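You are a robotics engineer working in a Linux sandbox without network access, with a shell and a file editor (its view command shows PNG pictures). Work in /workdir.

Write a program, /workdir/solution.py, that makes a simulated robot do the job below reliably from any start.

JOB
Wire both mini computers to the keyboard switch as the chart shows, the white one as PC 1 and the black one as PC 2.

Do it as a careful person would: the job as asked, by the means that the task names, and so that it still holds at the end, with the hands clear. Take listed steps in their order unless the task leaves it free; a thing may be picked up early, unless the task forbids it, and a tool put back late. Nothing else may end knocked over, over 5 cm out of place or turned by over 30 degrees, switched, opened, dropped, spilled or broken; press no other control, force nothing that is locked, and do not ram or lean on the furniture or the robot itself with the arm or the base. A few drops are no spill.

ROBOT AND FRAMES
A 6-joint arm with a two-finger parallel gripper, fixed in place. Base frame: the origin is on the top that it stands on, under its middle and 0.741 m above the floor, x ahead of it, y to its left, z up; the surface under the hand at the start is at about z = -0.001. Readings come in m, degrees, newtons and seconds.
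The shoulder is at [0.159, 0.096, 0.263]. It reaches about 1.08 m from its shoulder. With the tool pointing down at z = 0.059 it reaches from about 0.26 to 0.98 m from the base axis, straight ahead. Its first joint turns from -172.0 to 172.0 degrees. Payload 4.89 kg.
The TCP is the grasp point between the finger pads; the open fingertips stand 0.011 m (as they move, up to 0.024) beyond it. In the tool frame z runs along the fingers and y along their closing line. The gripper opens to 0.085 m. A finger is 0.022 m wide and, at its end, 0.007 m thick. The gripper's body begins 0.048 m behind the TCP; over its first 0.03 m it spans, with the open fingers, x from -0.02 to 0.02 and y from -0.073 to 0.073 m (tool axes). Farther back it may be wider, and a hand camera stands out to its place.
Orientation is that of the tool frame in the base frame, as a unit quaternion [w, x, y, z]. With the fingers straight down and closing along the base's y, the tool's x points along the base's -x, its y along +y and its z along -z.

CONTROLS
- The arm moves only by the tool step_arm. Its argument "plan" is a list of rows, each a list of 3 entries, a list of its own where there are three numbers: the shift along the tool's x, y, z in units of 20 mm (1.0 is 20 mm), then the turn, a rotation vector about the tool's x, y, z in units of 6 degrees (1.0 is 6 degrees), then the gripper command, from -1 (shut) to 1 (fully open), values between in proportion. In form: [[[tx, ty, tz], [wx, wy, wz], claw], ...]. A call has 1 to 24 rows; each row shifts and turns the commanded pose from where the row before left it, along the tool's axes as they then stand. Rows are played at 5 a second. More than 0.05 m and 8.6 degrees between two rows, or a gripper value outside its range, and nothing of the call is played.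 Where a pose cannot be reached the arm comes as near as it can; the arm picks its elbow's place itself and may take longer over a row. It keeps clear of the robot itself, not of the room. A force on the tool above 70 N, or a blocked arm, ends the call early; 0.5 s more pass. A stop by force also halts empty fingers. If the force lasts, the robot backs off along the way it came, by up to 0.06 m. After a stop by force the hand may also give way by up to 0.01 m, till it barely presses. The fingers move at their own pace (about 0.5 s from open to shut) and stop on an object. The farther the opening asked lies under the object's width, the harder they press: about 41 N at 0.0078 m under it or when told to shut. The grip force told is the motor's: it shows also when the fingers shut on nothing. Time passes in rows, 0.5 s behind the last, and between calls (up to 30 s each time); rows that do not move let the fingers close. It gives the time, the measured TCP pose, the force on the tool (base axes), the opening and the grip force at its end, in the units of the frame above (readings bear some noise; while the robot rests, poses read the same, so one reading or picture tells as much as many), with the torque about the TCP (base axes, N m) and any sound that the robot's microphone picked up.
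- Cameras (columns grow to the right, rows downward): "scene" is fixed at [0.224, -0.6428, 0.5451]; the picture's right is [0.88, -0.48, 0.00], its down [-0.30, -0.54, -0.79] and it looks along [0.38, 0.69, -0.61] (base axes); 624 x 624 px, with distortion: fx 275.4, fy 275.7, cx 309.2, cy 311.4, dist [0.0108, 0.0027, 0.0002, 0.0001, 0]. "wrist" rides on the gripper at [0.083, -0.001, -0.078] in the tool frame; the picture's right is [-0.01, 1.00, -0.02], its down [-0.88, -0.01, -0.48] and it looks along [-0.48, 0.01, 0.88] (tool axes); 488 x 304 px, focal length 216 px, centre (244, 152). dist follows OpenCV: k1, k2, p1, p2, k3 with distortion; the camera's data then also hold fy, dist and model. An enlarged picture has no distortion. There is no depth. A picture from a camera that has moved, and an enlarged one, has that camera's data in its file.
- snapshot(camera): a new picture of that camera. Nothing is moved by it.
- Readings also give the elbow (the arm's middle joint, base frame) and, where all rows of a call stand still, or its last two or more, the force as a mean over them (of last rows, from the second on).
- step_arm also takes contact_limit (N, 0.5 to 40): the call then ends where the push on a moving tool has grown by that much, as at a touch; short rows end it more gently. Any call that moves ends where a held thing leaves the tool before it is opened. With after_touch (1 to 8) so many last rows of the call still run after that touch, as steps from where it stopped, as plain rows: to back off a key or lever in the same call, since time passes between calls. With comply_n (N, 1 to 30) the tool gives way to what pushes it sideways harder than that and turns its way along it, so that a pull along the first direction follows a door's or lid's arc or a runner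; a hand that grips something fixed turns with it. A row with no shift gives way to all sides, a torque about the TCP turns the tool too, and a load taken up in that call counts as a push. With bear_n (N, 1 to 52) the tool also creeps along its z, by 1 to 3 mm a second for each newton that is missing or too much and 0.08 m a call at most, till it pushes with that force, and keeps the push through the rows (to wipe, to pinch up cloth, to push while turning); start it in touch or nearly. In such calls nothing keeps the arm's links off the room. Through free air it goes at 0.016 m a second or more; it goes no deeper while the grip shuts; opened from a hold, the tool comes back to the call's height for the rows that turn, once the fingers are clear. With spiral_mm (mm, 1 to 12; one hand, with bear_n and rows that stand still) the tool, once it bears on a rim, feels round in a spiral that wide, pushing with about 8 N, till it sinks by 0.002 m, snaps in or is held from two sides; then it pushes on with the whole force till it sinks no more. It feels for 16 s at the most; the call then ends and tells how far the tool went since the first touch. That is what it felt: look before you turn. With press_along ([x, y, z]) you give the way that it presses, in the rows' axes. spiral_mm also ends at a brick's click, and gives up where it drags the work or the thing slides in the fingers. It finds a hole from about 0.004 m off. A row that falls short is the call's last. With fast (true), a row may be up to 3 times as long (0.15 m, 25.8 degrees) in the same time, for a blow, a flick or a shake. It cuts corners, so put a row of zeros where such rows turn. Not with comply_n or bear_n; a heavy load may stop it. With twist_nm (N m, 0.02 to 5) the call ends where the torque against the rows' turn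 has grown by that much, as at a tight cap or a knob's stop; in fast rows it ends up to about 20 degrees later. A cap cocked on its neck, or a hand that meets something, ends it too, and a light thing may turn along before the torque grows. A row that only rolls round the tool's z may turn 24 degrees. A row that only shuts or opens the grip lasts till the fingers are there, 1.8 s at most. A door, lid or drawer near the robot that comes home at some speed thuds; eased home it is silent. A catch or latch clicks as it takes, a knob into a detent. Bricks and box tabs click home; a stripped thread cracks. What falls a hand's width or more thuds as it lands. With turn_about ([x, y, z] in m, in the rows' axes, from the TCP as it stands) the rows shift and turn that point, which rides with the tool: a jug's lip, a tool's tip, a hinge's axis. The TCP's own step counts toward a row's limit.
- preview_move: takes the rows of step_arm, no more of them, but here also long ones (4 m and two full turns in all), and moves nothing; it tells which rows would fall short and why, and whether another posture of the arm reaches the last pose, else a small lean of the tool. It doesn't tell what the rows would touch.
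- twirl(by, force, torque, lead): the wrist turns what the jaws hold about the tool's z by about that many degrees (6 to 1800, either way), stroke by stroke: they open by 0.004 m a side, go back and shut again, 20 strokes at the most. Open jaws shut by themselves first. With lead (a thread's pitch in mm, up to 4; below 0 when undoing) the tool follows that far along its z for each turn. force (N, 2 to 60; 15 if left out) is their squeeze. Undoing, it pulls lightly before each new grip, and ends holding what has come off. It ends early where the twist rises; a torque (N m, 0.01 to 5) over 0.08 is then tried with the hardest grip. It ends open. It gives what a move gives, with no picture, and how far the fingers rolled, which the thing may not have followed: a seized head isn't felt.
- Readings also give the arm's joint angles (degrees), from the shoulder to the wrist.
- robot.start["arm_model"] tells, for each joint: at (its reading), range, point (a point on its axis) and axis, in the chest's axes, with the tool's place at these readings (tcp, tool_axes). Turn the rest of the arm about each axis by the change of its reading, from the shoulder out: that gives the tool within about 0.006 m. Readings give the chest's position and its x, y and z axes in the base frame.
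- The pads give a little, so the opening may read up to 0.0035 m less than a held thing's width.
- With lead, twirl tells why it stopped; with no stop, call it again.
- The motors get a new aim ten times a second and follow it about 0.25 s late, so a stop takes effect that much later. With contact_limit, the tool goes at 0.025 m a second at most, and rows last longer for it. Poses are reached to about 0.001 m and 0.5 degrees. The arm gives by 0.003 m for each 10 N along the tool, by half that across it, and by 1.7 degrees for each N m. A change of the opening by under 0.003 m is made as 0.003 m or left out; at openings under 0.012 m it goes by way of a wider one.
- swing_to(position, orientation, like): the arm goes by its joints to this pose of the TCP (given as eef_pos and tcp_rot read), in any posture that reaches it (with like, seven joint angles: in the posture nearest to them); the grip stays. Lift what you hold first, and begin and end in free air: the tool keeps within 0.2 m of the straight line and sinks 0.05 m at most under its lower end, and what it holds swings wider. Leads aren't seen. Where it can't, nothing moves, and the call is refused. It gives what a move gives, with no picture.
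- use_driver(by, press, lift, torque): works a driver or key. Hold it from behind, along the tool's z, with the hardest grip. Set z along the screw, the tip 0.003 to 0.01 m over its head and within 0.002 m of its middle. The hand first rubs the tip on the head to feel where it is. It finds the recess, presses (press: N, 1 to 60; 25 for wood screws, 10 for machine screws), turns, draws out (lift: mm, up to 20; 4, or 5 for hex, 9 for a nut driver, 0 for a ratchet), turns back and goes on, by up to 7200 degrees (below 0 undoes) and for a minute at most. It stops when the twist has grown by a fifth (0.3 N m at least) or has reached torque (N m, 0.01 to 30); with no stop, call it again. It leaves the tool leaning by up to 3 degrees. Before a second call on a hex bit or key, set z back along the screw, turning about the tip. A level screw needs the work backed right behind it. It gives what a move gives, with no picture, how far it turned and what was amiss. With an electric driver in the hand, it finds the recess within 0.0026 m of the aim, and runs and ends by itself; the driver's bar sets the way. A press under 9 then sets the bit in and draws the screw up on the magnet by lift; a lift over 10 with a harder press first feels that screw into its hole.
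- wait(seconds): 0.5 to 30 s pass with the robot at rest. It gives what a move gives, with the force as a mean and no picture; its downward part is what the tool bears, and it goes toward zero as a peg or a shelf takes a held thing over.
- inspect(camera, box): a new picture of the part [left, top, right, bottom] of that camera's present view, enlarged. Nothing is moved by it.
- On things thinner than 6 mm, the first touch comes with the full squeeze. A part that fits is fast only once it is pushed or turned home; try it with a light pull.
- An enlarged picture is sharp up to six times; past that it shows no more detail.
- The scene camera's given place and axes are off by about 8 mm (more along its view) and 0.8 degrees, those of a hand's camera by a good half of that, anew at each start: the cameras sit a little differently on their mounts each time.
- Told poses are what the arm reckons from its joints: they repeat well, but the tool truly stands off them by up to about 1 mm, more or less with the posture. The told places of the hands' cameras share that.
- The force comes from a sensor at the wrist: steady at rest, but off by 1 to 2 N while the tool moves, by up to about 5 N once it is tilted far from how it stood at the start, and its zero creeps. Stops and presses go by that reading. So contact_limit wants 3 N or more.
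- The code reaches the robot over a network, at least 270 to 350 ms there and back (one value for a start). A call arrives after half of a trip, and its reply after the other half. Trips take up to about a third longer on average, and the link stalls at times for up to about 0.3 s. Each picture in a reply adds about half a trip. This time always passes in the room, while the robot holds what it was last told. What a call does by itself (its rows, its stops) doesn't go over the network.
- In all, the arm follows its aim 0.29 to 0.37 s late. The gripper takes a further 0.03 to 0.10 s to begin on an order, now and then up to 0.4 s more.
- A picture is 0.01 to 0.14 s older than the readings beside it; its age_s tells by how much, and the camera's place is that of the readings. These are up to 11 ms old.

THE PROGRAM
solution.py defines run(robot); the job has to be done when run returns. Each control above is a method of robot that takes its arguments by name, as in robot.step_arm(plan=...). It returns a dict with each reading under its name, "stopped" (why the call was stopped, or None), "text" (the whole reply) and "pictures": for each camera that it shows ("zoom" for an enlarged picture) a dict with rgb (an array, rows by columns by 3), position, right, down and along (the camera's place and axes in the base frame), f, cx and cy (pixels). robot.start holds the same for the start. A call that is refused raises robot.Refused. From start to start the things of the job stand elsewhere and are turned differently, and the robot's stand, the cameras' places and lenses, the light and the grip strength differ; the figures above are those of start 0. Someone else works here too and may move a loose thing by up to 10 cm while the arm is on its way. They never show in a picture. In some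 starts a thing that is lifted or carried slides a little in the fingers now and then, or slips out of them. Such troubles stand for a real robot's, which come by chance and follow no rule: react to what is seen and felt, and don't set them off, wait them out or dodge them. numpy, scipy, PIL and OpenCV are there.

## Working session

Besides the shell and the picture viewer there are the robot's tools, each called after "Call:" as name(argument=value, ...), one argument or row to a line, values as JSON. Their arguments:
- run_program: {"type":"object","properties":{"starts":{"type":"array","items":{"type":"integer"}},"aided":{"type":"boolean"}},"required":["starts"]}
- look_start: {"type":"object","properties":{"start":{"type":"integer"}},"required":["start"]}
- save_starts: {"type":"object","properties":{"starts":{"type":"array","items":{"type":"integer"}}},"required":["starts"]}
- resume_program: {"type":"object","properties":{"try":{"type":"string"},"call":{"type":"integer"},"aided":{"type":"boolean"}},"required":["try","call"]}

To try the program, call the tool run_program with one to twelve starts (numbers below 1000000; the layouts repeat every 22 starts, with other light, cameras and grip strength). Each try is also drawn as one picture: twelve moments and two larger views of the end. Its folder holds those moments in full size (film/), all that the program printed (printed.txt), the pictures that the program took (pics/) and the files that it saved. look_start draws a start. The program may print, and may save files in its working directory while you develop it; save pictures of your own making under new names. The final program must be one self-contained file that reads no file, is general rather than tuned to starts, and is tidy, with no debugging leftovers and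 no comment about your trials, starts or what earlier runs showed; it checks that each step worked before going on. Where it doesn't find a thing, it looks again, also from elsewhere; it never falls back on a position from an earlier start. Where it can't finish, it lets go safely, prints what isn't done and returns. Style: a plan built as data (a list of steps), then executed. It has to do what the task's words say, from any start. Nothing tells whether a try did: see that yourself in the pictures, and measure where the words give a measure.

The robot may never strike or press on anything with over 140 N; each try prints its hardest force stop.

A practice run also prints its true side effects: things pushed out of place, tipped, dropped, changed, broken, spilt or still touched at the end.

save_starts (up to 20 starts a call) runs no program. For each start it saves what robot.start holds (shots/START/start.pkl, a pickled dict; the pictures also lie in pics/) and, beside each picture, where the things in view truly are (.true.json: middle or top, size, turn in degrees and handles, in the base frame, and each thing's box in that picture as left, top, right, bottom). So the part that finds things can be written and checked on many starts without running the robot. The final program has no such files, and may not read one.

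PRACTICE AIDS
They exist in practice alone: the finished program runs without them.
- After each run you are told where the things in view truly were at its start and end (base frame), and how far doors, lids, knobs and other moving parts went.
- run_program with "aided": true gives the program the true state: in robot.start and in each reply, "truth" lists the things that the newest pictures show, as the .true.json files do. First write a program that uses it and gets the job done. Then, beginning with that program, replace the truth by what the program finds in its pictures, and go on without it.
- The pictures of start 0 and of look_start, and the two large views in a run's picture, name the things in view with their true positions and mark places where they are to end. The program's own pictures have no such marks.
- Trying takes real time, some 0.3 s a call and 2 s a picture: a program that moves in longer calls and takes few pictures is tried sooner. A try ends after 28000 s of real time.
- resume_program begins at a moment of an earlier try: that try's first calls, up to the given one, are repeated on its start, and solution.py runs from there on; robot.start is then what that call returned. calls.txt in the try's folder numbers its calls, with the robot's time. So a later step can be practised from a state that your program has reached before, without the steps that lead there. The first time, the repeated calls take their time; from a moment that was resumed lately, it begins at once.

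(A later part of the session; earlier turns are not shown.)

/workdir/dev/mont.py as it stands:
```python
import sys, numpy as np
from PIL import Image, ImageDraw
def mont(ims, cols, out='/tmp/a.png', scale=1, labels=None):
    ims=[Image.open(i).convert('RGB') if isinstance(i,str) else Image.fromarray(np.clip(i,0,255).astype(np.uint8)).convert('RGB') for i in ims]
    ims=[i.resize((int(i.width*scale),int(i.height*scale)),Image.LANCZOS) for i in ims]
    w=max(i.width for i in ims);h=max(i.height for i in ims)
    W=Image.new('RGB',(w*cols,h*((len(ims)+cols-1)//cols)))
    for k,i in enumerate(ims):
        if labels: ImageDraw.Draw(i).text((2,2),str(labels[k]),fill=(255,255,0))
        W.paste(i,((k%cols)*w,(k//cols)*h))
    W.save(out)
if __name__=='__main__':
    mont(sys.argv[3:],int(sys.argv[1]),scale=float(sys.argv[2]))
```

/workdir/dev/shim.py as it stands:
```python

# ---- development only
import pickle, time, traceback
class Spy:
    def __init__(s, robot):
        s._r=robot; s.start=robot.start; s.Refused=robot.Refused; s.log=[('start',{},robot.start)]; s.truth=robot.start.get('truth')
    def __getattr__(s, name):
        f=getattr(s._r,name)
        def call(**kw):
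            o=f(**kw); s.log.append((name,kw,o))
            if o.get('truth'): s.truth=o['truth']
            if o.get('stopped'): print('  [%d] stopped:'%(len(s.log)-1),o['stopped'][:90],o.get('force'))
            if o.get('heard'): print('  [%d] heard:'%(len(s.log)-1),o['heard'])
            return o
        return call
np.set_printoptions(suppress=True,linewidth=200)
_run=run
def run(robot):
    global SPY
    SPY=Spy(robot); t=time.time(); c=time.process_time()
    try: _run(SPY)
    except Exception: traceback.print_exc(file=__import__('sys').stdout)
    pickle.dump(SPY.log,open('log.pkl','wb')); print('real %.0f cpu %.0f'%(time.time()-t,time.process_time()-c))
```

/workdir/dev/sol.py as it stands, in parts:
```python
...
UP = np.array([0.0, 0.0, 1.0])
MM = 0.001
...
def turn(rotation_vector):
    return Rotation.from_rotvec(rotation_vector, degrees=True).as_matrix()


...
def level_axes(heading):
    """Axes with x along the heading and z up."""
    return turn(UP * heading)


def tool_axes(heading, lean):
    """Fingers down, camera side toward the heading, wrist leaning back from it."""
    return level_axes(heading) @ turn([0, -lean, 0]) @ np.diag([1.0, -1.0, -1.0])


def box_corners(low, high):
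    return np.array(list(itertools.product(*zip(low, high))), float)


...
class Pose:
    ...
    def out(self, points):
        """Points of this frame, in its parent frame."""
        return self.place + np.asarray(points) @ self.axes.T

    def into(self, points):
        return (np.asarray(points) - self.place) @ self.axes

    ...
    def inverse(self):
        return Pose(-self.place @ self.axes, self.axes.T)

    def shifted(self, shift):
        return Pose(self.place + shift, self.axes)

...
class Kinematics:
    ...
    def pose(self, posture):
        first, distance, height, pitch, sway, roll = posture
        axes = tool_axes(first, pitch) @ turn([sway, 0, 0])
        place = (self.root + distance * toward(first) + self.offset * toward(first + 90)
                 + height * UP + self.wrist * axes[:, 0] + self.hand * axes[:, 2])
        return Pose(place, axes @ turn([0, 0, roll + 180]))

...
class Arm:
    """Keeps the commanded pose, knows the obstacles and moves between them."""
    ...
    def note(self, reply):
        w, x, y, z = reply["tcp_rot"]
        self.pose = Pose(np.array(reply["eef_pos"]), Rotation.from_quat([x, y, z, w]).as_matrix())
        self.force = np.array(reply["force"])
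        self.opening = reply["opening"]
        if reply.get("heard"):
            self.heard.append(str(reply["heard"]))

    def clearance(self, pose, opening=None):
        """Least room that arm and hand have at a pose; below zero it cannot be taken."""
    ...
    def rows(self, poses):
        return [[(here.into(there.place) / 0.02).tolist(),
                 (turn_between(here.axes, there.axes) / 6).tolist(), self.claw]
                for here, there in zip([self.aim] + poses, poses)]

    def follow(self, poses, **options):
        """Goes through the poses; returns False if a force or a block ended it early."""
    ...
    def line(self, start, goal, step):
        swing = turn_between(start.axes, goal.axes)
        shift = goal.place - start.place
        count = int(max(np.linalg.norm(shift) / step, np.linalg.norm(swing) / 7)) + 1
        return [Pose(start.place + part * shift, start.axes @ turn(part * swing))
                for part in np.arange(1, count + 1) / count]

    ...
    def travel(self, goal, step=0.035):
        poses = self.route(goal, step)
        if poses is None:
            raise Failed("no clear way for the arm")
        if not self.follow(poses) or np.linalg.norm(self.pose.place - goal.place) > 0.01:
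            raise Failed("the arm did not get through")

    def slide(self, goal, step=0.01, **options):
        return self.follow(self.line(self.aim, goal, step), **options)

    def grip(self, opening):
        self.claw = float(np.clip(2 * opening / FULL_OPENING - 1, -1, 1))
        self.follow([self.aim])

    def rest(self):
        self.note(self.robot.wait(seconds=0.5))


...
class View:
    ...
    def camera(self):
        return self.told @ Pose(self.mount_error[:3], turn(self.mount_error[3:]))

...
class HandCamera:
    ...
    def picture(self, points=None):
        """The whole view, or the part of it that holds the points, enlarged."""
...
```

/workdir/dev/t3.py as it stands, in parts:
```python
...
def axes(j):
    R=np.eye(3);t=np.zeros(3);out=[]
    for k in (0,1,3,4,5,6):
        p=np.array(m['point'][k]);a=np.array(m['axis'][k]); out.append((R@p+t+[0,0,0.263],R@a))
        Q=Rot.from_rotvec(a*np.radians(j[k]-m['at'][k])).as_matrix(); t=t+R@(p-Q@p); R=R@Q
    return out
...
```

Call:
run_program(
  starts=[0,1,2,3,4,5,6,7,8,9],
  aided=true,
)

```text
start 0: the program ran to its end; ended at 116 s after 117 calls; force stops 0; side effects: none; picture: runs/007_start0/film.png
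truly, at the start (base frame, m): red video lead middle [0.207, -0.296, 0.001]; red video plug middle [0.273, -0.165, 0.005], turned -43.0 degrees; red video plug middle [0.301, -0.269, 0.005], turned -14.0 degrees; blue usb lead middle [0.373, -0.242, 0.001]; blue usb plug middle [0.328, -0.122, 0.004], turned 10.0 degrees; blue usb plug middle [0.418, -0.127, 0.004], turned -16.0 degrees; red video lead middle [0.542, -0.248, 0.003]; red video plug middle [0.505, -0.127, 0.005], turned -12.0 degrees; red video plug middle [0.59, -0.138, 0.005], turned 4.0 degrees; blue usb lead middle [0.638, -0.323, 0.001]; blue usb plug middle [0.584, -0.196, 0.004], turned 12.0 degrees; blue usb plug middle [0.731, -0.224, 0.004], turned -26.0 degrees; wiring chart middle [0.471, 0.137, 0.13], turned -3.0 degrees
truly, at the end (base frame, m): red video lead middle [0.207, -0.296, 0.001]; red video plug middle [0.273, -0.165, 0.005], turned -43.0 degrees; red video plug middle [0.301, -0.269, 0.005], turned -14.0 degrees; blue usb lead middle [0.373, -0.242, 0.001]; blue usb plug middle [0.328, -0.122, 0.004], turned 10.0 degrees; blue usb plug middle [0.418, -0.127, 0.004], turned -16.0 degrees; red video lead middle [0.542, -0.248, 0.003]; red video plug middle [0.505, -0.127, 0.005], turned -12.0 degrees; red video plug middle [0.59, -0.138, 0.005], turned 4.0 degrees; blue usb lead middle [0.638, -0.323, 0.001]; blue usb plug middle [0.584, -0.196, 0.004], turned 12.0 degrees; blue usb plug middle [0.731, -0.224, 0.004], turned -26.0 degrees; wiring chart middle [0.471, 0.137, 0.13], turned -3.0 degrees
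real 175 cpu 7

start 1: the program ran to its end; ended at 120 s after 117 calls; force stops 0; side effects: none; picture: runs/007_start1/film.png
truly, at the start (base frame, m): red video lead middle [0.456, 0.037, 0.001]; red video plug middle [0.334, 0.058, 0.004], turned 63.0 degrees; red video plug middle [0.366, 0.122, 0.005], turned 64.0 degrees; blue usb lead middle [0.426, 0.105, 0.002]; blue usb plug middle [0.346, 0.205, 0.003], turned 31.0 degrees; blue usb plug middle [0.391, 0.209, 0.003], turned 27.0 degrees; red video lead middle [0.636, 0.207, 0.001]; red video plug middle [0.564, 0.28, 0.004], turned 19.0 degrees; red video plug middle [0.571, 0.318, 0.004], turned 60.0 degrees; blue usb lead middle [0.721, 0.332, 0.001]; blue usb plug middle [0.624, 0.446, 0.003], turned 32.0 degrees; blue usb plug middle [0.749, 0.436, 0.003], turned 25.0 degrees; wiring chart middle [0.255, 0.463, 0.131], turned 49.0 degrees
truly, at the end (base frame, m): red video lead middle [0.456, 0.037, 0.001]; red video plug middle [0.334, 0.058, 0.004], turned 63.0 degrees; red video plug middle [0.366, 0.122, 0.005], turned 64.0 degrees; blue usb lead middle [0.426, 0.105, 0.002]; blue usb plug middle [0.346, 0.205, 0.003], turned 31.0 degrees; blue usb plug middle [0.391, 0.209, 0.003], turned 27.0 degrees; red video lead middle [0.636, 0.207, 0.001]; red video plug middle [0.564, 0.28, 0.004], turned 19.0 degrees; red video plug middle [0.571, 0.318, 0.004], turned 60.0 degrees; blue usb lead middle [0.721, 0.332, 0.001]; blue usb plug middle [0.624, 0.446, 0.003], turned 32.0 degrees; blue usb plug middle [0.749, 0.436, 0.003], turned 25.0 degrees; wiring chart middle [0.255, 0.463, 0.131], turned 49.0 degrees
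real 151 cpu 7

start 2: the program ran to its end; ended at 115 s after 117 calls; force stops 0; side effects: none; picture: runs/007_start2/film.png
truly, at the start (base frame, m): red video lead middle [0.197, -0.303, 0.002]; red video plug middle [0.216, -0.187, 0.006], turned -23.0 degrees; red video plug middle [0.288, -0.21, 0.006], turned -41.0 degrees; blue usb lead middle [0.405, -0.189, 0.002]; blue usb plug middle [0.45, -0.081, 0.005], turned -53.0 degrees; blue usb plug middle [0.487, -0.102, 0.005], turned -29.0 degrees; red video lead middle [0.633, -0.181, 0.002]; red video plug middle [0.537, -0.127, 0.006], turned 4.0 degrees; red video plug middle [0.62, -0.034, 0.006], turned 24.0 degrees; blue usb lead middle [0.769, -0.173, 0.002]; blue usb plug middle [0.693, -0.08, 0.005], turned 13.0 degrees; blue usb plug middle [0.827, -0.036, 0.005], turned -20.0 degrees
truly, at the end (base frame, m): red video lead middle [0.197, -0.303, 0.002]; red video plug middle [0.216, -0.187, 0.006], turned -23.0 degrees; red video plug middle [0.288, -0.21, 0.006], turned -41.0 degrees; blue usb lead middle [0.405, -0.189, 0.002]; blue usb plug middle [0.45, -0.081, 0.005], turned -53.0 degrees; blue usb plug middle [0.487, -0.102, 0.005], turned -29.0 degrees; red video lead middle [0.633, -0.181, 0.002]; red video plug middle [0.537, -0.127, 0.006], turned 4.0 degrees; red video plug middle [0.62, -0.034, 0.006], turned 24.0 degrees; blue usb lead middle [0.769, -0.173, 0.002]; blue usb plug middle [0.693, -0.08, 0.005], turned 13.0 degrees; blue usb plug middle [0.827, -0.036, 0.005], turned -20.0 degrees; wiring chart middle [0.531, 0.204, 0.125], turned 2.0 degrees
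real 166 cpu 8

start 3: the program ran to its end; ended at 125 s after 117 calls; force stops 0; side effects: none; picture: runs/007_start3/film.png
truly, at the start (base frame, m): red video lead middle [0.277, 0.302, -0.005]; red video plug middle [0.184, 0.2, -0.002], turned 126.0 degrees; red video plug middle [0.15, 0.342, -0.002], turned 88.0 degrees; blue usb lead middle [0.298, 0.452, -0.005]; blue usb plug middle [0.18, 0.396, -0.003], turned 94.0 degrees; blue usb plug middle [0.185, 0.501, -0.003], turned 97.0 degrees; red video lead middle [0.219, 0.686, -0.005]; red video plug middle [0.16, 0.592, -0.002], turned 133.0 degrees; red video plug middle [0.11, 0.617, -0.002], turned 130.0 degrees; blue usb lead middle [0.159, 0.872, -0.005]; blue usb plug middle [0.13, 0.738, -0.003], turned 161.0 degrees; blue usb plug middle [0.067, 0.807, -0.003], turned 163.0 degrees; wiring chart middle [-0.155, 0.468, 0.129], turned 93.0 degrees
truly, at the end (base frame, m): red video lead middle [0.277, 0.302, -0.005]; red video plug middle [0.184, 0.2, -0.002], turned 126.0 degrees; red video plug middle [0.15, 0.342, -0.002], turned 88.0 degrees; blue usb lead middle [0.298, 0.452, -0.005]; blue usb plug middle [0.18, 0.396, -0.003], turned 94.0 degrees; blue usb plug middle [0.185, 0.501, -0.003], turned 97.0 degrees; red video lead middle [0.219, 0.686, -0.005]; red video plug middle [0.16, 0.592, -0.002], turned 133.0 degrees; red video plug middle [0.11, 0.617, -0.002], turned 130.0 degrees; blue usb lead middle [0.159, 0.872, -0.005]; blue usb plug middle [0.13, 0.738, -0.003], turned 161.0 degrees; blue usb plug middle [0.067, 0.807, -0.003], turned 163.0 degrees; wiring chart middle [-0.155, 0.468, 0.129], turned 93.0 degrees
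real 178 cpu 7

start 4: the program ran to its end; ended at 124 s after 119 calls; force stops 0; side effects: none; picture: runs/007_start4/film.png
truly, at the start (base frame, m): red video lead middle [0.38, -0.346, 0.002]; red video plug middle [0.298, -0.227, 0.005], turned 41.0 degrees; red video plug middle [0.378, -0.258, 0.005], turned 46.0 degrees; blue usb lead middle [0.439, -0.199, 0.002]; blue usb plug middle [0.368, -0.091, 0.004], turned 27.0 degrees; blue usb plug middle [0.417, -0.09, 0.004], turned 28.0 degrees; red video lead middle [0.557, -0.211, 0.002]; red video plug middle [0.528, -0.116, 0.005], turned -31.0 degrees; red video plug middle [0.56, -0.082, 0.005], turned 10.0 degrees; blue usb lead middle [0.718, -0.138, 0.002]; blue usb plug middle [0.705, -0.035, 0.004], turned -26.0 degrees; blue usb plug middle [0.793, -0.018, 0.004], turned -22.0 degrees
truly, at the end (base frame, m): red video lead middle [0.38, -0.346, 0.002]; red video plug middle [0.298, -0.227, 0.005], turned 41.0 degrees; red video plug middle [0.378, -0.258, 0.005], turned 46.0 degrees; blue usb lead middle [0.439, -0.199, 0.002]; blue usb plug middle [0.368, -0.091, 0.004], turned 27.0 degrees; blue usb plug middle [0.417, -0.09, 0.004], turned 28.0 degrees; red video lead middle [0.557, -0.211, 0.002]; red video plug middle [0.528, -0.116, 0.005], turned -31.0 degrees; red video plug middle [0.56, -0.082, 0.005], turned 10.0 degrees; blue usb lead middle [0.718, -0.138, 0.002]; blue usb plug middle [0.705, -0.035, 0.004], turned -26.0 degrees; blue usb plug middle [0.793, -0.018, 0.004], turned -22.0 degrees; wiring chart middle [0.372, 0.18, 0.125], turned -1.0 degrees
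real 162 cpu 10

start 5: the program ran to its end; ended at 129 s after 67 calls; force stops 0; side effects: none; picture: runs/007_start5/film.png
truly, at the start (base frame, m): red video lead middle [0.344, 0.037, -0.002]; red video plug middle [0.234, 0.079, 0.002], turned 19.0 degrees; red video plug middle [0.279, 0.145, 0.002], turned 59.0 degrees; blue usb lead middle [0.515, 0.252, -0.002]; blue usb plug middle [0.376, 0.217, 0.001], turned 108.0 degrees; blue usb plug middle [0.431, 0.276, 0.001], turned 131.0 degrees; red video lead middle [0.594, 0.343, -0.002]; red video plug middle [0.472, 0.366, 0.002], turned 62.0 degrees; red video plug middle [0.505, 0.43, 0.002], turned 62.0 degrees; blue usb lead middle [0.658, 0.33, -0.001]; blue usb plug middle [0.531, 0.373, 0.001], turned 63.0 degrees; blue usb plug middle [0.638, 0.464, 0.001], turned 17.0 degrees; wiring chart middle [0.188, 0.445, 0.13], turned 39.0 degrees
truly, at the end (base frame, m): red video lead middle [0.344, 0.037, -0.002]; red video plug middle [0.234, 0.079, 0.002], turned 19.0 degrees; red video plug middle [0.279, 0.145, 0.002], turned 59.0 degrees; blue usb lead middle [0.515, 0.252, -0.002]; blue usb plug middle [0.376, 0.217, 0.001], turned 108.0 degrees; blue usb plug middle [0.431, 0.276, 0.001], turned 131.0 degrees; red video lead middle [0.594, 0.343, -0.002]; red video plug middle [0.472, 0.366, 0.002], turned 62.0 degrees; red video plug middle [0.505, 0.43, 0.002], turned 62.0 degrees; blue usb lead middle [0.658, 0.33, -0.001]; blue usb plug middle [0.531, 0.373, 0.001], turned 63.0 degrees; blue usb plug middle [0.638, 0.464, 0.001], turned 17.0 degrees
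Traceback (most recent call last):
  File "solution.py", line 742, in run
    try: _run(SPY)
         ~~~~^^^^^
  File "solution.py", line 703, in run
    sv=BenchSurvey(arm,camera,bench); bench=sv.run()
                                            ~~~~~~^^
  File "solution.py", line 684, in run
    self.name_sockets()
    ~~~~~~~~~~~~~~~~~^^
  File "solution.py", line 690, in name_sockets
    raise Failed("a socket was not found")
<run_path>.Failed: a socket was not found
real 188 cpu 32

start 6: the program ran to its end; ended at 131 s after 67 calls; force stops 0; side effects: none; picture: runs/007_start6/film.png
truly, at the start (base frame, m): red video lead middle [0.397, 0.102, -0.007]; red video plug middle [0.273, 0.107, -0.003], turned 100.0 degrees; red video plug middle [0.324, 0.211, -0.003], turned 44.0 degrees; blue usb lead middle [0.514, 0.126, -0.007]; blue usb plug middle [0.399, 0.173, -0.004], turned 51.0 degrees; blue usb plug middle [0.444, 0.229, -0.004], turned 51.0 degrees; red video lead middle [0.497, 0.196, -0.004]; red video plug middle [0.517, 0.318, -0.003], turned -28.0 degrees; red video plug middle [0.543, 0.301, -0.003], turned -14.0 degrees; blue usb lead middle [0.723, 0.479, -0.007]; blue usb plug middle [0.59, 0.452, -0.004], turned 81.0 degrees; blue usb plug middle [0.629, 0.496, -0.004], turned 124.0 degrees; wiring chart middle [0.222, 0.483, 0.133], turned 39.0 degrees
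truly, at the end (base frame, m): red video lead middle [0.397, 0.102, -0.007]; red video plug middle [0.273, 0.107, -0.003], turned 100.0 degrees; red video plug middle [0.324, 0.211, -0.003], turned 44.0 degrees; blue usb lead middle [0.514, 0.126, -0.007]; blue usb plug middle [0.399, 0.173, -0.004], turned 51.0 degrees; blue usb plug middle [0.444, 0.229, -0.004], turned 51.0 degrees; red video lead middle [0.497, 0.196, -0.004]; red video plug middle [0.517, 0.318, -0.003], turned -28.0 degrees; red video plug middle [0.543, 0.301, -0.003], turned -14.0 degrees; blue usb lead middle [0.723, 0.479, -0.007]; blue usb plug middle [0.59, 0.452, -0.004], turned 81.0 degrees; blue usb plug middle [0.629, 0.496, -0.004], turned 124.0 degrees
Traceback (most recent call last):
  File "solution.py", line 742, in run
    try: _run(SPY)
         ~~~~^^^^^
  File "solution.py", line 703, in run
    sv=BenchSurvey(arm,camera,bench); bench=sv.run()
                                            ~~~~~~^^
  File "solution.py", line 684, in run
    self.name_sockets()
    ~~~~~~~~~~~~~~~~~^^
  File "solution.py", line 690, in name_sockets
    raise Failed("a socket was not found")
<run_path>.Failed: a socket was not found
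real 184 cpu 25

start 7: the program ran to its end; ended at 115 s after 117 calls; force stops 0; side effects: none; picture: runs/007_start7/film.png
truly, at the start (base frame, m): red video lead middle [0.316, 0.325, -0.002]; red video plug middle [0.264, 0.219, 0.002], turned 163.0 degrees; red video plug middle [0.184, 0.3, 0.002], turned 107.0 degrees; blue usb lead middle [0.218, 0.392, -0.002]; blue usb plug middle [0.081, 0.37, 0.001], turned 90.0 degrees; blue usb plug middle [0.128, 0.476, 0.001], turned 67.0 degrees; red video lead middle [0.224, 0.638, -0.002]; red video plug middle [0.156, 0.576, 0.002], turned 93.0 degrees; red video plug middle [0.085, 0.6, 0.002], turned 119.0 degrees; blue usb lead middle [0.281, 0.791, -0.002]; blue usb plug middle [0.186, 0.701, 0.001], turned 110.0 degrees; blue usb plug middle [0.164, 0.78, 0.001], turned 115.0 degrees
truly, at the end (base frame, m): red video lead middle [0.316, 0.325, -0.002]; red video plug middle [0.264, 0.219, 0.002], turned 163.0 degrees; red video plug middle [0.184, 0.3, 0.002], turned 107.0 degrees; blue usb lead middle [0.218, 0.392, -0.002]; blue usb plug middle [0.081, 0.37, 0.001], turned 90.0 degrees; blue usb plug middle [0.128, 0.476, 0.001], turned 67.0 degrees; red video lead middle [0.224, 0.638, -0.002]; red video plug middle [0.156, 0.576, 0.002], turned 93.0 degrees; red video plug middle [0.085, 0.6, 0.002], turned 119.0 degrees; blue usb lead middle [0.281, 0.791, -0.002]; blue usb plug middle [0.186, 0.701, 0.001], turned 110.0 degrees; blue usb plug middle [0.164, 0.78, 0.001], turned 115.0 degrees; wiring chart middle [-0.146, 0.562, 0.123], turned 90.0 degrees
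real 165 cpu 7

start 8: the program ran to its end; ended at 122 s after 68 calls; force stops 0; side effects: none; picture: runs/007_start8/film.png
truly, at the start (base frame, m): red video lead middle [0.409, 0.106, -0.003]; red video plug middle [0.277, 0.121, 0.0], turned 66.0 degrees; red video plug middle [0.336, 0.191, 0.0], turned 102.0 degrees; blue usb lead middle [0.377, 0.426, -0.003]; blue usb plug middle [0.331, 0.33, -0.001], turned 156.0 degrees; blue usb plug middle [0.263, 0.352, -0.001], turned 130.0 degrees; red video lead middle [0.384, 0.532, -0.003]; red video plug middle [0.28, 0.476, 0.0], turned 102.0 degrees; red video plug middle [0.256, 0.536, 0.0], turned 102.0 degrees; blue usb lead middle [0.47, 0.672, -0.003]; blue usb plug middle [0.354, 0.623, -0.001], turned 82.0 degrees; blue usb plug middle [0.354, 0.683, -0.001], turned 109.0 degrees; wiring chart middle [-0.006, 0.534, 0.126], turned 88.0 degrees
truly, at the end (base frame, m): red video lead middle [0.409, 0.106, -0.003]; red video plug middle [0.277, 0.121, 0.0], turned 66.0 degrees; red video plug middle [0.336, 0.191, 0.0], turned 102.0 degrees; blue usb lead middle [0.377, 0.426, -0.003]; blue usb plug middle [0.331, 0.33, -0.001], turned 156.0 degrees; blue usb plug middle [0.263, 0.352, -0.001], turned 130.0 degrees; red video lead middle [0.384, 0.532, -0.003]; red video plug middle [0.28, 0.476, 0.0], turned 102.0 degrees; red video plug middle [0.256, 0.536, 0.0], turned 102.0 degrees; blue usb lead middle [0.47, 0.672, -0.003]; blue usb plug middle [0.354, 0.623, -0.001], turned 82.0 degrees; blue usb plug middle [0.354, 0.683, -0.001], turned 109.0 degrees; wiring chart middle [-0.006, 0.534, 0.126], turned 88.0 degrees
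Traceback (most recent call last):
  File "solution.py", line 742, in run
    try: _run(SPY)
         ~~~~^^^^^
  File "solution.py", line 703, in run
    sv=BenchSurvey(arm,camera,bench); bench=sv.run()
                                            ~~~~~~^^
  File "solution.py", line 684, in run
    self.name_sockets()
    ~~~~~~~~~~~~~~~~~^^
  File "solution.py", line 690, in name_sockets
    raise Failed("a socket was not found")
<run_path>.Failed: a socket was not found
real 179 cpu 23

start 9: the program ran to its end; ended at 115 s after 117 calls; force stops 0; side effects: none; picture: runs/007_start9/film.png
truly, at the start (base frame, m): red video lead middle [0.223, 0.327, -0.006]; red video plug middle [0.154, 0.222, -0.002], turned 120.0 degrees; red video plug middle [0.1, 0.294, -0.002], turned 129.0 degrees; blue usb lead middle [0.319, 0.397, -0.006]; blue usb plug middle [0.173, 0.419, -0.003], turned 90.0 degrees; blue usb plug middle [0.254, 0.437, -0.003], turned 96.0 degrees; red video lead middle [0.254, 0.645, -0.006]; red video plug middle [0.162, 0.573, -0.002], turned 97.0 degrees; red video plug middle [0.118, 0.664, -0.002], turned 107.0 degrees; blue usb lead middle [0.192, 0.855, -0.006]; blue usb plug middle [0.103, 0.765, -0.003], turned 126.0 degrees; blue usb plug middle [0.083, 0.815, -0.003], turned 122.0 degrees
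truly, at the end (base frame, m): red video lead middle [0.223, 0.327, -0.006]; red video plug middle [0.154, 0.222, -0.002], turned 120.0 degrees; red video plug middle [0.1, 0.294, -0.002], turned 129.0 degrees; blue usb lead middle [0.319, 0.397, -0.006]; blue usb plug middle [0.173, 0.419, -0.003], turned 90.0 degrees; blue usb plug middle [0.254, 0.437, -0.003], turned 96.0 degrees; red video lead middle [0.254, 0.645, -0.006]; red video plug middle [0.162, 0.573, -0.002], turned 97.0 degrees; red video plug middle [0.118, 0.664, -0.002], turned 107.0 degrees; blue usb lead middle [0.192, 0.855, -0.006]; blue usb plug middle [0.103, 0.765, -0.003], turned 126.0 degrees; blue usb plug middle [0.083, 0.815, -0.003], turned 122.0 degrees; wiring chart middle [-0.145, 0.474, 0.125], turned 84.0 degrees
real 175 cpu 7
```

```bash
cd /workdir; for i in 0 1 2 3 4 7 9; do echo == $i; sed -n -e 1,5p runs/007_start$i/out.txt | tr -s ' '; done; sed -n 6,8p runs/007_start0/out.txt; python3 dev/mont.py 5 0.7 $(for i in 5 6 8; do ls runs/007_start$i/pics/*zoom.png | sed -n -e 2p -e 6p -e 9p -e 15p -e 19p; done)
```

```text
== 0
rough err [ 2. -0. 6.] -0.8 bench [ 0.4635 -0.0995 -0.001 ] -3.23 0.9328 root [-0.408 0.077 0.264] mount [-5.61 2.01 -2.05 -0.19 0.55 0.1 ] [3, 3, 3, 3, 3, 3, 3, 3]
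[[-0.24 -0.11 -0.29 -0.08 0.14 0.13 0.04 0.17 -0.16 -0.04 0.17 0.43 -0.18 0.03]
 [-0.25 -0.24 -0.18 -0.07 -0.07 0.08 0.35 0.51 -0.22 -0.21 -0.14 -0.15 0.27 0.33]
 [ 0.19 0.2 0.11 0.16 0.14 0.18 0.11 0.09 -0.14 -0.15 -0.18 -0.17 -0.26 -0.29]]
0 10:no-87 15:no-66 20:no-44 25:no-22 30:no-4 35:no-5 40:no-11 45:no-12 50:no-12 55:no-13 60:no-13 65:no-13 70:no-13
== 1
rough err [-4. -3. 6.] -1.0 bench [ 0.4162 0.2973 -0.0015] 45.02 0.9323 root [-0.462 0.042 0.265] mount [ 2.21 -3.08 0.18 -0.05 0.05 -0.41] [3, 3, 3, 3, 3, 3, 3, 3]
[[ 0.14 0.33 -0.07 -0.1 0.03 -0.08 -0.15 -0.09 -0.11 -0.04 0.01 0.1 -0.05 0.08]
 [-0.61 -0.6 -0.41 -0.29 -0.23 -0.03 0.55 0.76 -0.05 -0.04 -0.01 -0.02 0.44 0.55]
 [ 0.03 0.14 0.12 0.37 0.32 0.45 -0.12 -0. -0.42 -0.26 -0.04 0.13 -0.39 -0.33]]
0 10:alt-59 15:alt-44 20:no-27 25:no-10 30:OK9 35:OK10 40:OK11 45:OK12 50:OK13 55:OK14 60:OK15 65:OK16 70:OK16
== 2
rough err [-6. -6. 9.] -0.2 bench [ 0.4962 -0.0258 0.0009] 0.16 0.9349 root [-0.436 0.027 0.262] mount [-1.2 1.89 -9.18 0.19 0.16 0.63] [3, 3, 3, 3, 3, 3, 3, 3]
[[-1.24 -0.96 -0.54 0.45 0.78 1.22 0.22 1.1 -1.42 -0.51 0.63 1.46 -1.04 -0.15]
 [ 0.14 0.09 0.06 0.05 0.02 0.07 0.07 0.12 -0.12 -0.2 -0.26 -0.32 0.16 0.11]
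 [ 0.55 0.43 0.44 0.59 0.47 0.48 -0.45 -0.43 -0.44 -0.4 -0.36 -0.34 -0.28 -0.25]]
0 10:alt-94 15:alt-78 20:alt-61 25:alt-42 30:no-23 35:OK-4 40:OK11 45:OK12 50:OK13 55:OK14 60:OK15 65:OK16 70:OK16
== 3
rough err [-4. 0. 17.] 0.7 bench [ 0.068 0.4903 -0.0078] 91.33 0.9319 root [-0.49 0.019 0.271] mount [ 0.81 0.86 -0.87 0.03 0.28 0.03] [3, 3, 3, 3, 3, 3, 3, 3]
[[ 0.25 0.13 -0.16 -0.24 -0.2 -0.3 -0.07 -0.1 0.29 0.16 -0.03 -0.09 0.26 0.1 ]
 [-0.17 -0.25 -0.24 -0.22 -0.2 -0.09 0.45 0.6 -0.12 -0.18 -0.27 -0.33 0.49 0.52]
 [-0.07 -0.1 -0.11 0.03 0. -0.05 -0.22 -0.23 -0.05 -0. 0.1 0.16 0.28 0.26]]
0 10:alt-41 15:no-30 20:no-16 25:OK-1 30:OK9 35:OK10 40:OK11 45:OK12 50:OK13 55:OK14 60:OK15 65:OK16 70:OK16
== 4
rough err [ 2. -5. 4.] 2.5 bench [ 0.4908 -0.0256 0.001 ] 5.53 0.9346 root [-0.426 0.067 0.262] mount [-3.63 -0.39 -3.25 -0.01 0.18 -0.43] [3, 3, 3, 3, 3, 3, 3, 3]
[[-1.13 -0.73 -0.66 0.14 0.54 0.9 0.23 0.92 -0.87 -0.26 0.55 1.23 -0.81 -0.06]
 [-0.08 -0.08 0.09 0.31 0.38 0.6 0.23 0.49 -0.6 -0.56 -0.53 -0.48 0.02 0.19]
 [ 0.18 0.34 0.18 0.37 0.32 0.28 -0.18 -0.14 -0.35 -0.24 -0.06 0.04 -0.38 -0.34]]
0 10:alt-78 15:alt-58 20:no-38 25:no-18 30:OK3 35:OK10 40:OK11 45:OK12 50:OK13 55:OK14 60:OK15 65:OK16 70:OK16
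== 7
rough err [-2. 3. 7.] -0.1 bench [ 0.0789 0.481 -0.0022] 92.09 0.9369 root [-0.48 0.038 0.265] mount [-0.96 -1.27 -0.12 -0.45 0.51 0.07] [3, 3, 3, 3, 3, 3, 3, 3]
[[-1.99 -1.42 -0.98 0.64 1.25 1.92 0.37 1.68 -1.86 -0.72 0.88 2.12 -1.53 -0.35]
 [ 0.33 0.27 0.29 0.53 0.56 0.71 -0.2 0.03 -0.67 -0.56 -0.38 -0.31 -0.37 -0.23]
 [ 0.55 0.48 0.5 0.67 0.57 0.61 -0.8 -0.82 -0.36 -0.37 -0.38 -0.35 -0.14 -0.16]]
0 10:alt-43 15:no-29 20:no-14 25:OK2 30:OK10 35:OK11 40:OK12 45:OK13 50:OK14 55:OK15 60:OK16 65:OK17 70:OK15
== 9
rough err [-8. -1. 12.] 0.1 bench [ 0.0707 0.5227 -0.0068] 91.9 0.9351 root [-0.522 0.029 0.27 ] mount [ 3.32 -1.75 6.88 0.38 0.31 0.11] [3, 3, 3, 3, 3, 3, 3, 3]
[[-1.31 -0.95 -0.65 0.32 0.58 1.07 0.32 1.16 -1.3 -0.46 0.67 1.51 -0.88 -0.09]
 [ 0.01 -0.02 0.07 0.22 0.22 0.37 -0.03 0.17 -0.34 -0.23 -0.13 -0.04 -0.16 -0.1 ]
 [ 0.43 0.54 0.35 0.53 0.54 0.47 -0.41 -0.35 -0.45 -0.43 -0.39 -0.35 -0.27 -0.19]]
0 10:OK-3 15:OK7 20:OK8 25:OK9 30:OK10 35:OK11 40:OK12 45:OK13 50:OK14 55:OK14 60:OK15 65:OK16 70:OK16
4  10:alt-71 15:alt-51 20:no-31 25:no-10 30:no0 35:no-1 40:no-6 45:no-8 50:no-9 55:no-9 60:no-10 65:no-11 70:no-11
8  10:alt-54 15:no-35 20:no-17 25:OK3 30:OK6 35:OK4 40:no-0 45:no-4 50:no-5 55:no-6 60:no-7 65:no-8 70:no-9
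15  10:no-23 15:no-7 20:OK7 25:OK8 30:OK9 35:OK10 40:OK10 45:OK6 50:OK3 55:no1 60:no-1 65:no-3 70:no-5
```

View /tmp/a.png

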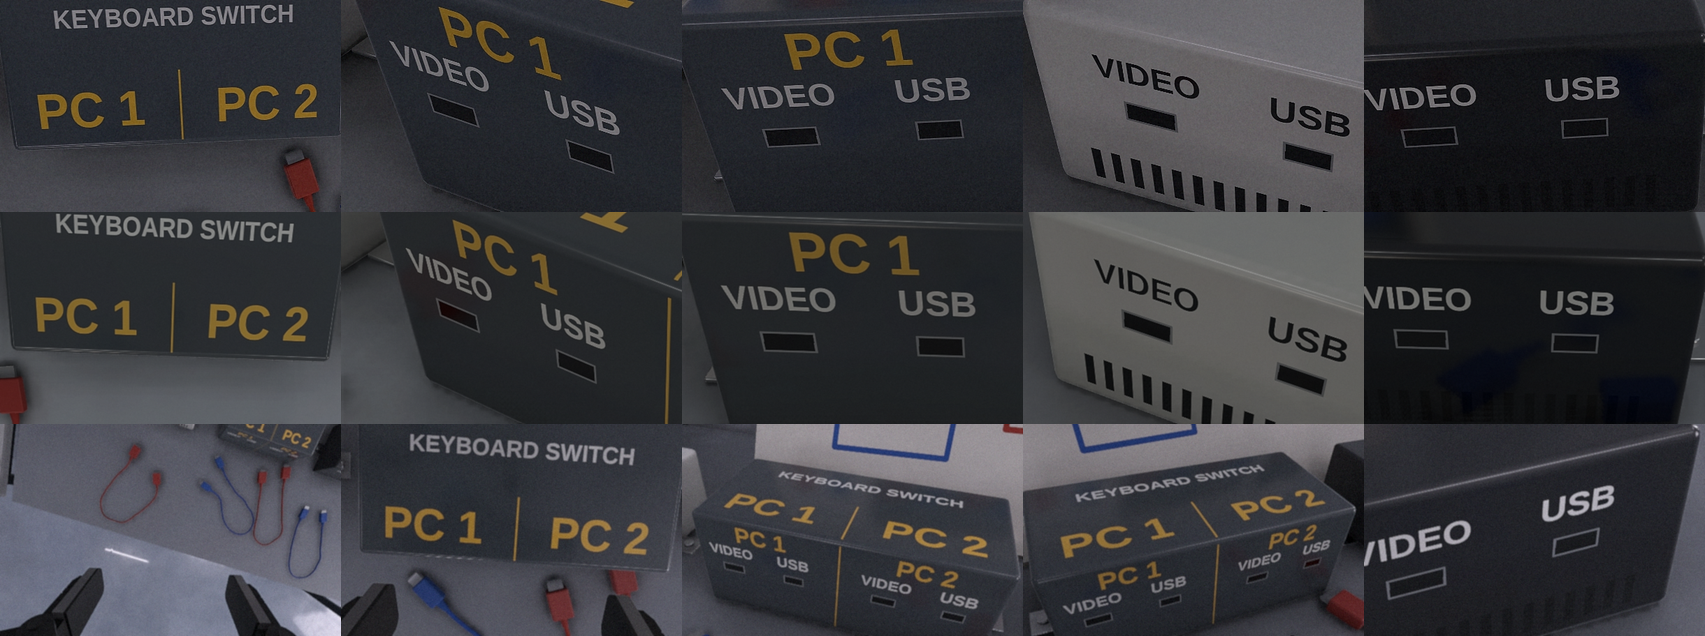

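```bash
cd /workdir/dev && cat > e6.py <<'EOF'
def run(robot):
    arm=Arm(robot); camera=HandCamera(robot,arm); out=open('out.txt','w')
    S=Pose(np.array([0.4933,-0.1015,0.0361]),level_axes(86.75)); n=S.axes[:,0]
    lean=30; ax=tool_axes(0,lean); l=np.radians(lean)
    G=Pose(np.array([0.008*np.sin(l)-0.001,0,-0.0056+0.0006+0.011*np.sin(l)])-ax[:,2]*0.024,ax)
    plug=Pose(np.array([0.505,-0.127,0.0046]),level_axes(78))
    arm.grip(0.032); arm.travel((plug@G).shifted(UP*0.07)); arm.slide(plug@G); arm.grip(0); arm.slide((plug@G).shifted(UP*0.035-n*0.02))
    def at(gap,dy=0,dz=0,roll=0,pitch=0,yaw=0):
        tip=S@Pose(np.array([0.0084-gap,dy*MM,dz*MM]),turn([roll,pitch,yaw]))
        return tip@Pose(np.array([-0.0224,0,0]),np.eye(3))@G
    def tru():
        camera.picture((arm.pose@G.inverse()).out(box_corners((-.03,-.02,0),(.03,.02,0))))
        P=(arm.pose@G.inverse()).place
        t=min([t for t in SPY.truth if 'plug' in t['name']],key=lambda t:np.linalg.norm(t['centre']-P)); return np.round(S.into(t['centre'])*1000),t['yaw'],t['tilt'],t['foot_top_z']
    def push(**k):
        arm.slide(at(0.013,**k),0.004); arm.heard.clear(); tr=''
        for g in range(6,-14,-2):
            arm.slide(at(g*MM,**k),0.0011); gap=(at(0,**k).place-arm.pose.place)@n*1000; F=-arm.force@n
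            tr+=' %.1f/%.0f%s'%(gap,F,'*' if arm.heard else '')
            if arm.heard or F>38 or (F>20 and gap>6.5): break
        return bool(arm.heard),tr,np.round(arm.force@S.axes),arm.opening
    def pull(**k):
        Fs=[]
        for g in range(0,15,2): arm.slide(at(g*MM,**k),0.0021); Fs.append(round(arm.force@n))
        return max(Fs)
    print(push(),file=out)
    for k in (dict(dy=1.2),dict(dy=2),dict(dz=1.5),dict(dz=-1.5),dict(dz=2.3),dict(dz=-2.3),dict(roll=8),dict(roll=13),dict(roll=19),dict(yaw=6),dict(yaw=12),dict(pitch=6),dict(pitch=-12),dict(dy=3),dict(dz=3.5)):
        arm.slide(at(0)); arm.grip(0.03); arm.slide(at(0)); arm.grip(0); f=pull()
        r=push(**k); print(k,'pull',f,r,tru(),file=out,flush=True)
        if not r[0]:
            pull(**k); r=push(); print('    again',r[0],r[1] if not r[0] else '',file=out)
            if not r[0]: break
        else:
            arm.slide(at(0,**k)); arm.grip(0.034)
    out.close()
EOF
cat sol.py e6.py shim.py | sed -e "s/if o.get('heard'): print/if 0: print/" > ../solution.py
```

```text
(no output)
```

Call:
run_program(
  starts=[0],
  aided=true,
)

```text
start 0: the program ran to its end; ended at 157 s after 111 calls; force stops 0; side effects: ks video lead two a is still touched; picture: runs/008_start0/film.png
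truly, at the start (base frame, m): red video lead middle [0.207, -0.296, 0.001]; red video plug middle [0.273, -0.165, 0.005], turned -43.0 degrees; red video plug middle [0.301, -0.269, 0.005], turned -14.0 degrees; blue usb lead middle [0.373, -0.242, 0.001]; blue usb plug middle [0.328, -0.122, 0.004], turned 10.0 degrees; blue usb plug middle [0.418, -0.127, 0.004], turned -16.0 degrees; red video lead middle [0.542, -0.248, 0.003]; red video plug middle [0.505, -0.127, 0.005], turned -12.0 degrees; red video plug middle [0.59, -0.138, 0.005], turned 4.0 degrees; blue usb lead middle [0.638, -0.323, 0.001]; blue usb plug middle [0.584, -0.196, 0.004], turned 12.0 degrees; blue usb plug middle [0.731, -0.224, 0.004], turned -26.0 degrees; wiring chart middle [0.471, 0.137, 0.13], turned -3.0 degrees
truly, at the end (base frame, m): red video lead middle [0.207, -0.296, 0.001]; red video plug middle [0.273, -0.165, 0.005], turned -43.0 degrees; red video plug middle [0.301, -0.269, 0.005], turned -14.0 degrees; blue usb lead middle [0.373, -0.242, 0.001]; blue usb plug middle [0.328, -0.122, 0.004], turned 10.0 degrees; blue usb plug middle [0.418, -0.127, 0.004], turned -16.0 degrees; red video lead middle [0.539, -0.242, 0.015]; red video plug middle [0.493, -0.119, 0.04], turned -3.0 degrees; red video plug middle [0.59, -0.138, 0.005], turned 2.0 degrees; blue usb lead middle [0.638, -0.323, 0.001]; blue usb plug middle [0.584, -0.196, 0.004], turned 11.0 degrees; blue usb plug middle [0.731, -0.224, 0.004], turned -26.0 degrees; wiring chart middle [0.471, 0.137, 0.13], turned -3.0 degrees
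real 206 cpu 0
```

```bash
cd /workdir; cat runs/008_start0/out.txt
```

```text
(True, ' 6.4/3 5.7/5 4.2/9 4.2/12 1.8/11 -1.2/11*', array([-11.,  -0.,  -2.]), 0.0195)
{'dy': 1.2} pull 15 (True, ' 6.8/6 5.4/9 4.7/11 2.9/11 2.5/16 0.2/15 -1.1/20*', array([-20.,  -2.,   0.]), 0.0195) (array([-13.,  -0.,   1.]), -3.0, 89, [0.031, 0.043])
{'dy': 2} pull 16 (False, ' 6.6/6 6.4/12 6.2/18 5.6/24 5.5/27 5.3/33 5.2/38', array([-38.,   4.,  -4.]), 0.0195) (array([-23.,   1.,   2.]), -2.0, 87, [0.031, 0.045])
    again True 
{'dz': 1.5} pull 18 (False, ' 6.2/9 6.1/14 5.9/20 5.7/26 5.6/32 5.4/36 4.3/40', array([-40.,   6.,  -3.]), 0.0195) (array([-22.,  -1.,   5.]), -3.0, 85, [0.034, 0.049])
    again False  3.7/5 2.7/9 2.4/15 2.3/18 1.0/21 0.8/28 0.6/31 0.3/38 -1.7/37 -2.8/41
```

```bash
cd /workdir/dev && python3 - <<'EOF'
s=open('e6.py').read()
import re
s=re.sub(r"for k in \(dict.*\n","for k in (dict(roll=5),dict(roll=8),dict(yaw=5),dict(yaw=9),dict(pitch=5),dict(pitch=-5),dict(dz=1),dict(dz=-1),dict(dz=-1.6),dict(roll=5,yaw=5),dict(roll=12),dict(yaw=14),dict(roll=16),dict(pitch=10),dict(pitch=-10)):\n",s)
s=s.replace("(F>20 and gap>6.5)","(F>14 and gap>5.8)").replace("F>38","F>30")
open('e6.py','w').write(s)
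EOF
cat sol.py e6.py shim.py | sed -e "s/if o.get('heard'): print/if 0: print/" > ../solution.py
```

```text
(no output)
```

Call:
run_program(
  starts=[0],
  aided=true,
)

```text
start 0: the program ran to its end; ended at 246 s after 174 calls; force stops 0; side effects: ks video lead two a is still touched; picture: runs/009_start0/film.png
truly, at the start (base frame, m): red video lead middle [0.207, -0.296, 0.001]; red video plug middle [0.273, -0.165, 0.005], turned -43.0 degrees; red video plug middle [0.301, -0.269, 0.005], turned -14.0 degrees; blue usb lead middle [0.373, -0.242, 0.001]; blue usb plug middle [0.328, -0.122, 0.004], turned 10.0 degrees; blue usb plug middle [0.418, -0.127, 0.004], turned -16.0 degrees; red video lead middle [0.542, -0.248, 0.003]; red video plug middle [0.505, -0.127, 0.005], turned -12.0 degrees; red video plug middle [0.59, -0.138, 0.005], turned 4.0 degrees; blue usb lead middle [0.638, -0.323, 0.001]; blue usb plug middle [0.584, -0.196, 0.004], turned 12.0 degrees; blue usb plug middle [0.731, -0.224, 0.004], turned -26.0 degrees; wiring chart middle [0.471, 0.137, 0.13], turned -3.0 degrees
truly, at the end (base frame, m): red video lead middle [0.207, -0.296, 0.001]; red video plug middle [0.273, -0.165, 0.005], turned -43.0 degrees; red video plug middle [0.301, -0.269, 0.005], turned -14.0 degrees; blue usb lead middle [0.373, -0.242, 0.001]; blue usb plug middle [0.328, -0.122, 0.004], turned 10.0 degrees; blue usb plug middle [0.418, -0.127, 0.004], turned -16.0 degrees; red video lead middle [0.538, -0.242, 0.012]; red video plug middle [0.493, -0.119, 0.039], turned -3.0 degrees; red video plug middle [0.59, -0.138, 0.005], turned 2.0 degrees; blue usb lead middle [0.638, -0.323, 0.001]; blue usb plug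 middle [0.584, -0.196, 0.004], turned 11.0 degrees; blue usb plug middle [0.731, -0.224, 0.004], turned -26.0 degrees; wiring chart middle [0.471, 0.137, 0.13], turned -3.0 degrees
real 326 cpu 1
```

```bash
cd /workdir; cat runs/009_start0/out.txt | tr -s ' ' | sed 's/array//g'
```

```text
(True, ' 6.9/4 5.7/7 4.7/10 3.4/11 2.1/12 1.9/18 -0.7/18*', ([-18., 2., -1.]), 0.0195)
{'roll': 5} pull 18 (False, ' 6.0/6 5.6/8 5.6/16 5.5/19 5.4/25 5.3/32', ([-32., 3., -0.]), 0.0195) (([-20., -1., 1.]), -3.0, 88, [0.03, 0.044])
 again True 
{'roll': 8} pull 16 (False, ' 6.4/10 6.3/14 6.1/20', ([-20., 2., -1.]), 0.0195) (([-20., -1., 1.]), -3.0, 89, [0.03, 0.044])
 again True 
{'yaw': 5} pull 16 (True, ' 5.6/10 4.1/12 3.8/18 1.6/15 1.0/21 0.8/25 0.3/29*', ([-29., 7., -10.]), 0.0195) (([-14., -3., 2.]), 2.0, 87, [0.031, 0.044])
{'yaw': 9} pull 16 (False, ' 4.4/8 2.7/10 1.8/13 1.6/17 0.2/20 -0.1/27 -0.1/33', ([-33., 10., 0.]), 0.0195) (([-17., -4., 2.]), 7.0, 86, [0.031, 0.045])
 again True 
{'pitch': 5} pull 18 (False, ' 3.3/9 2.5/15 2.4/18 2.2/25 2.0/29 1.6/33', ([-33., 8., -4.]), 0.0195) (([-19., -1., 5.]), -3.0, 79, [0.031, 0.051])
 again False 3.9/10 2.0/12 0.9/13 0.7/20 0.5/23 -0.8/27 -1.0/33
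```

```bash
cd /workdir/dev && cat > e7.py <<'EOF'
def run(robot):
    arm=Arm(robot); camera=HandCamera(robot,arm); out=open('out.txt','w')
    S=Pose(np.array([0.391,-0.0955,0.0361]),level_axes(86.75)); n=S.axes[:,0]
    def grasp(lean,T=0.0112):
        ax=tool_axes(0,lean); l=np.radians(lean)
        return Pose(np.array([0.008*np.sin(l)-0.001,0,-T/2+0.0003+0.011*np.sin(l)])-ax[:,2]*0.024,ax)
    def pick(plug):
        arm.grip(0.032); arm.travel((plug@G).shifted(UP*0.07)); arm.slide(plug@G); arm.grip(0); arm.slide((plug@G).shifted(UP*0.06-n*0.02)); arm.travel(at(0.04))
    def at(gap,dy=0,dz=0,roll=0,pitch=0,yaw=0):
        tip=S@Pose(np.array([0.0084-gap,dy*MM,dz*MM]),turn([roll,pitch,yaw]))
        return tip@Pose(np.array([-0.0224,0,0]),np.eye(3))@G
    def tru():
        camera.picture((arm.pose@G.inverse()).out(box_corners((-.03,-.02,0),(.03,.02,0))))
        P=(arm.pose@G.inverse()).place
        t=min([t for t in SPY.truth if 'plug' in t['name']],key=lambda t:np.linalg.norm(t['centre']-P)); return np.round(S.into(t['centre'])*1000),t['yaw'],t['tilt'],t['foot_top_z'],arm.opening
    def push(**k):
        arm.slide(at(0.013,**k),0.004); arm.heard.clear(); tr=''; arm.rest(); F0=arm.force; c=np.zeros(3)
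        for g in range(8,-14,-2):
            P=at(g*MM,**k).shifted(c); arm.follow(arm.line(arm.aim,P,0.0011)+[P]*3); gap=(at(0,**k).place-arm.pose.place)@n*1000; Fv=(arm.force-F0)@S.axes; F=-Fv[0]
            c=c+S.axes@(Fv*[0,1,1])*0.1*MM
            tr+=' %.1f/%.0f,%.1f,%.1f%s'%(gap,F,Fv[1],Fv[2],'*' if arm.heard else '')
            if arm.heard or F>30 or (F>14 and gap>5.8): break
        return bool(arm.heard),tr,np.round(c@S.axes*1000,1),arm.opening
    def pull(**k):
        Fs=[]
        for g in range(0,17,2): arm.slide(at(g*MM,**k),0.0021); Fs.append(round(arm.force@n))
        return max(Fs)
    G=grasp(15); pick(Pose(np.array([0.301,-0.269,0.0046]),level_axes(76)))
    print('park',push(),file=out); arm.slide(at(0)); arm.grip(0.034); arm.slide(at(0).shifted(UP*0.03))
    ax=turn([28,0,0])@tool_axes(0,20); G=Pose(np.array([0.001,0,0])-ax[:,2]*0.016,ax)
    arm.slide(at(0).shifted(UP*0.03)); arm.slide(at(0),0.005); arm.grip(0); print('diag',tru(),arm.force,file=out); print(pull(),tru(),file=out)
    arm.slide(at(0.05))
    S=Pose(np.array([0.2066,-0.0845,0.0361]),level_axes(86.75))
    arm.travel(at(0.04)); print('white',arm.clearance(at(0)),tru(),file=out); print(push(),tru(),file=out)
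    arm.slide(at(0)); arm.grip(0.034); arm.slide(at(0).shifted(-at(0).axes[:,2]*0.05))
    S=Pose(np.array([0.4933,-0.1015,0.0361]),level_axes(86.75))
    G=grasp(0); pick(Pose(np.array([0.505,-0.127,0.0046]),level_axes(78)))
    for k in (dict(dz=1.2),dict(dz=-1.2),dict(dy=-1.6),dict(dy=2.5,dz=1,sp=1),dict(dz=-2.5,sp=1)):
        if k.pop('sp',0):
            arm.slide(at(0.012,**k),0.004); arm.slide(at(0.009,**k),0.004); arm.heard.clear()
            o=robot.step_arm(plan=arm.rows([arm.aim]*3),bear_n=22,spiral_mm=4,press_along=(n@arm.aim.axes).tolist()); arm.note(o); arm.aim=arm.pose
            print(k,{a:b for a,b in o.items() if a not in('text','truth','pictures','elbow','chest axes','chest position','joint angles')},(at(0).place-arm.pose.place)@S.axes*1000,tru(),file=out)
        else: print(k,push(**k),tru(),file=out,flush=True)
        if not arm.heard:
            pull(**k); r=push(); print('    again',r,file=out)
            if not r[0]: break
        arm.slide(at(0)); arm.grip(0.03); arm.slide(at(0)); arm.grip(0); pull()
    arm.slide(at(0.06,dz=-30)); arm.grip(0.03); arm.slide(at(0.06,dz=30))
    plug=Pose(np.array([0.731,-0.224,0.0037]),level_axes(64)); G=grasp(0,0.0093).shifted([-0.025,0,0])
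    arm.grip(0.02); arm.travel((plug@G).shifted(UP*0.05)); arm.slide(plug@G); arm.grip(0); arm.slide((plug@G).shifted(UP*0.04)); S=plug; print('cord',tru(),file=out)
    arm.slide(plug@G); arm.grip(0.02); arm.slide((plug@G).shifted(UP*0.04))
    out.close()
EOF
cat sol.py e7.py shim.py | sed -e "s/if o.get('heard'): print/if 0: print/" > ../solution.py
```

```text
(no output)
```

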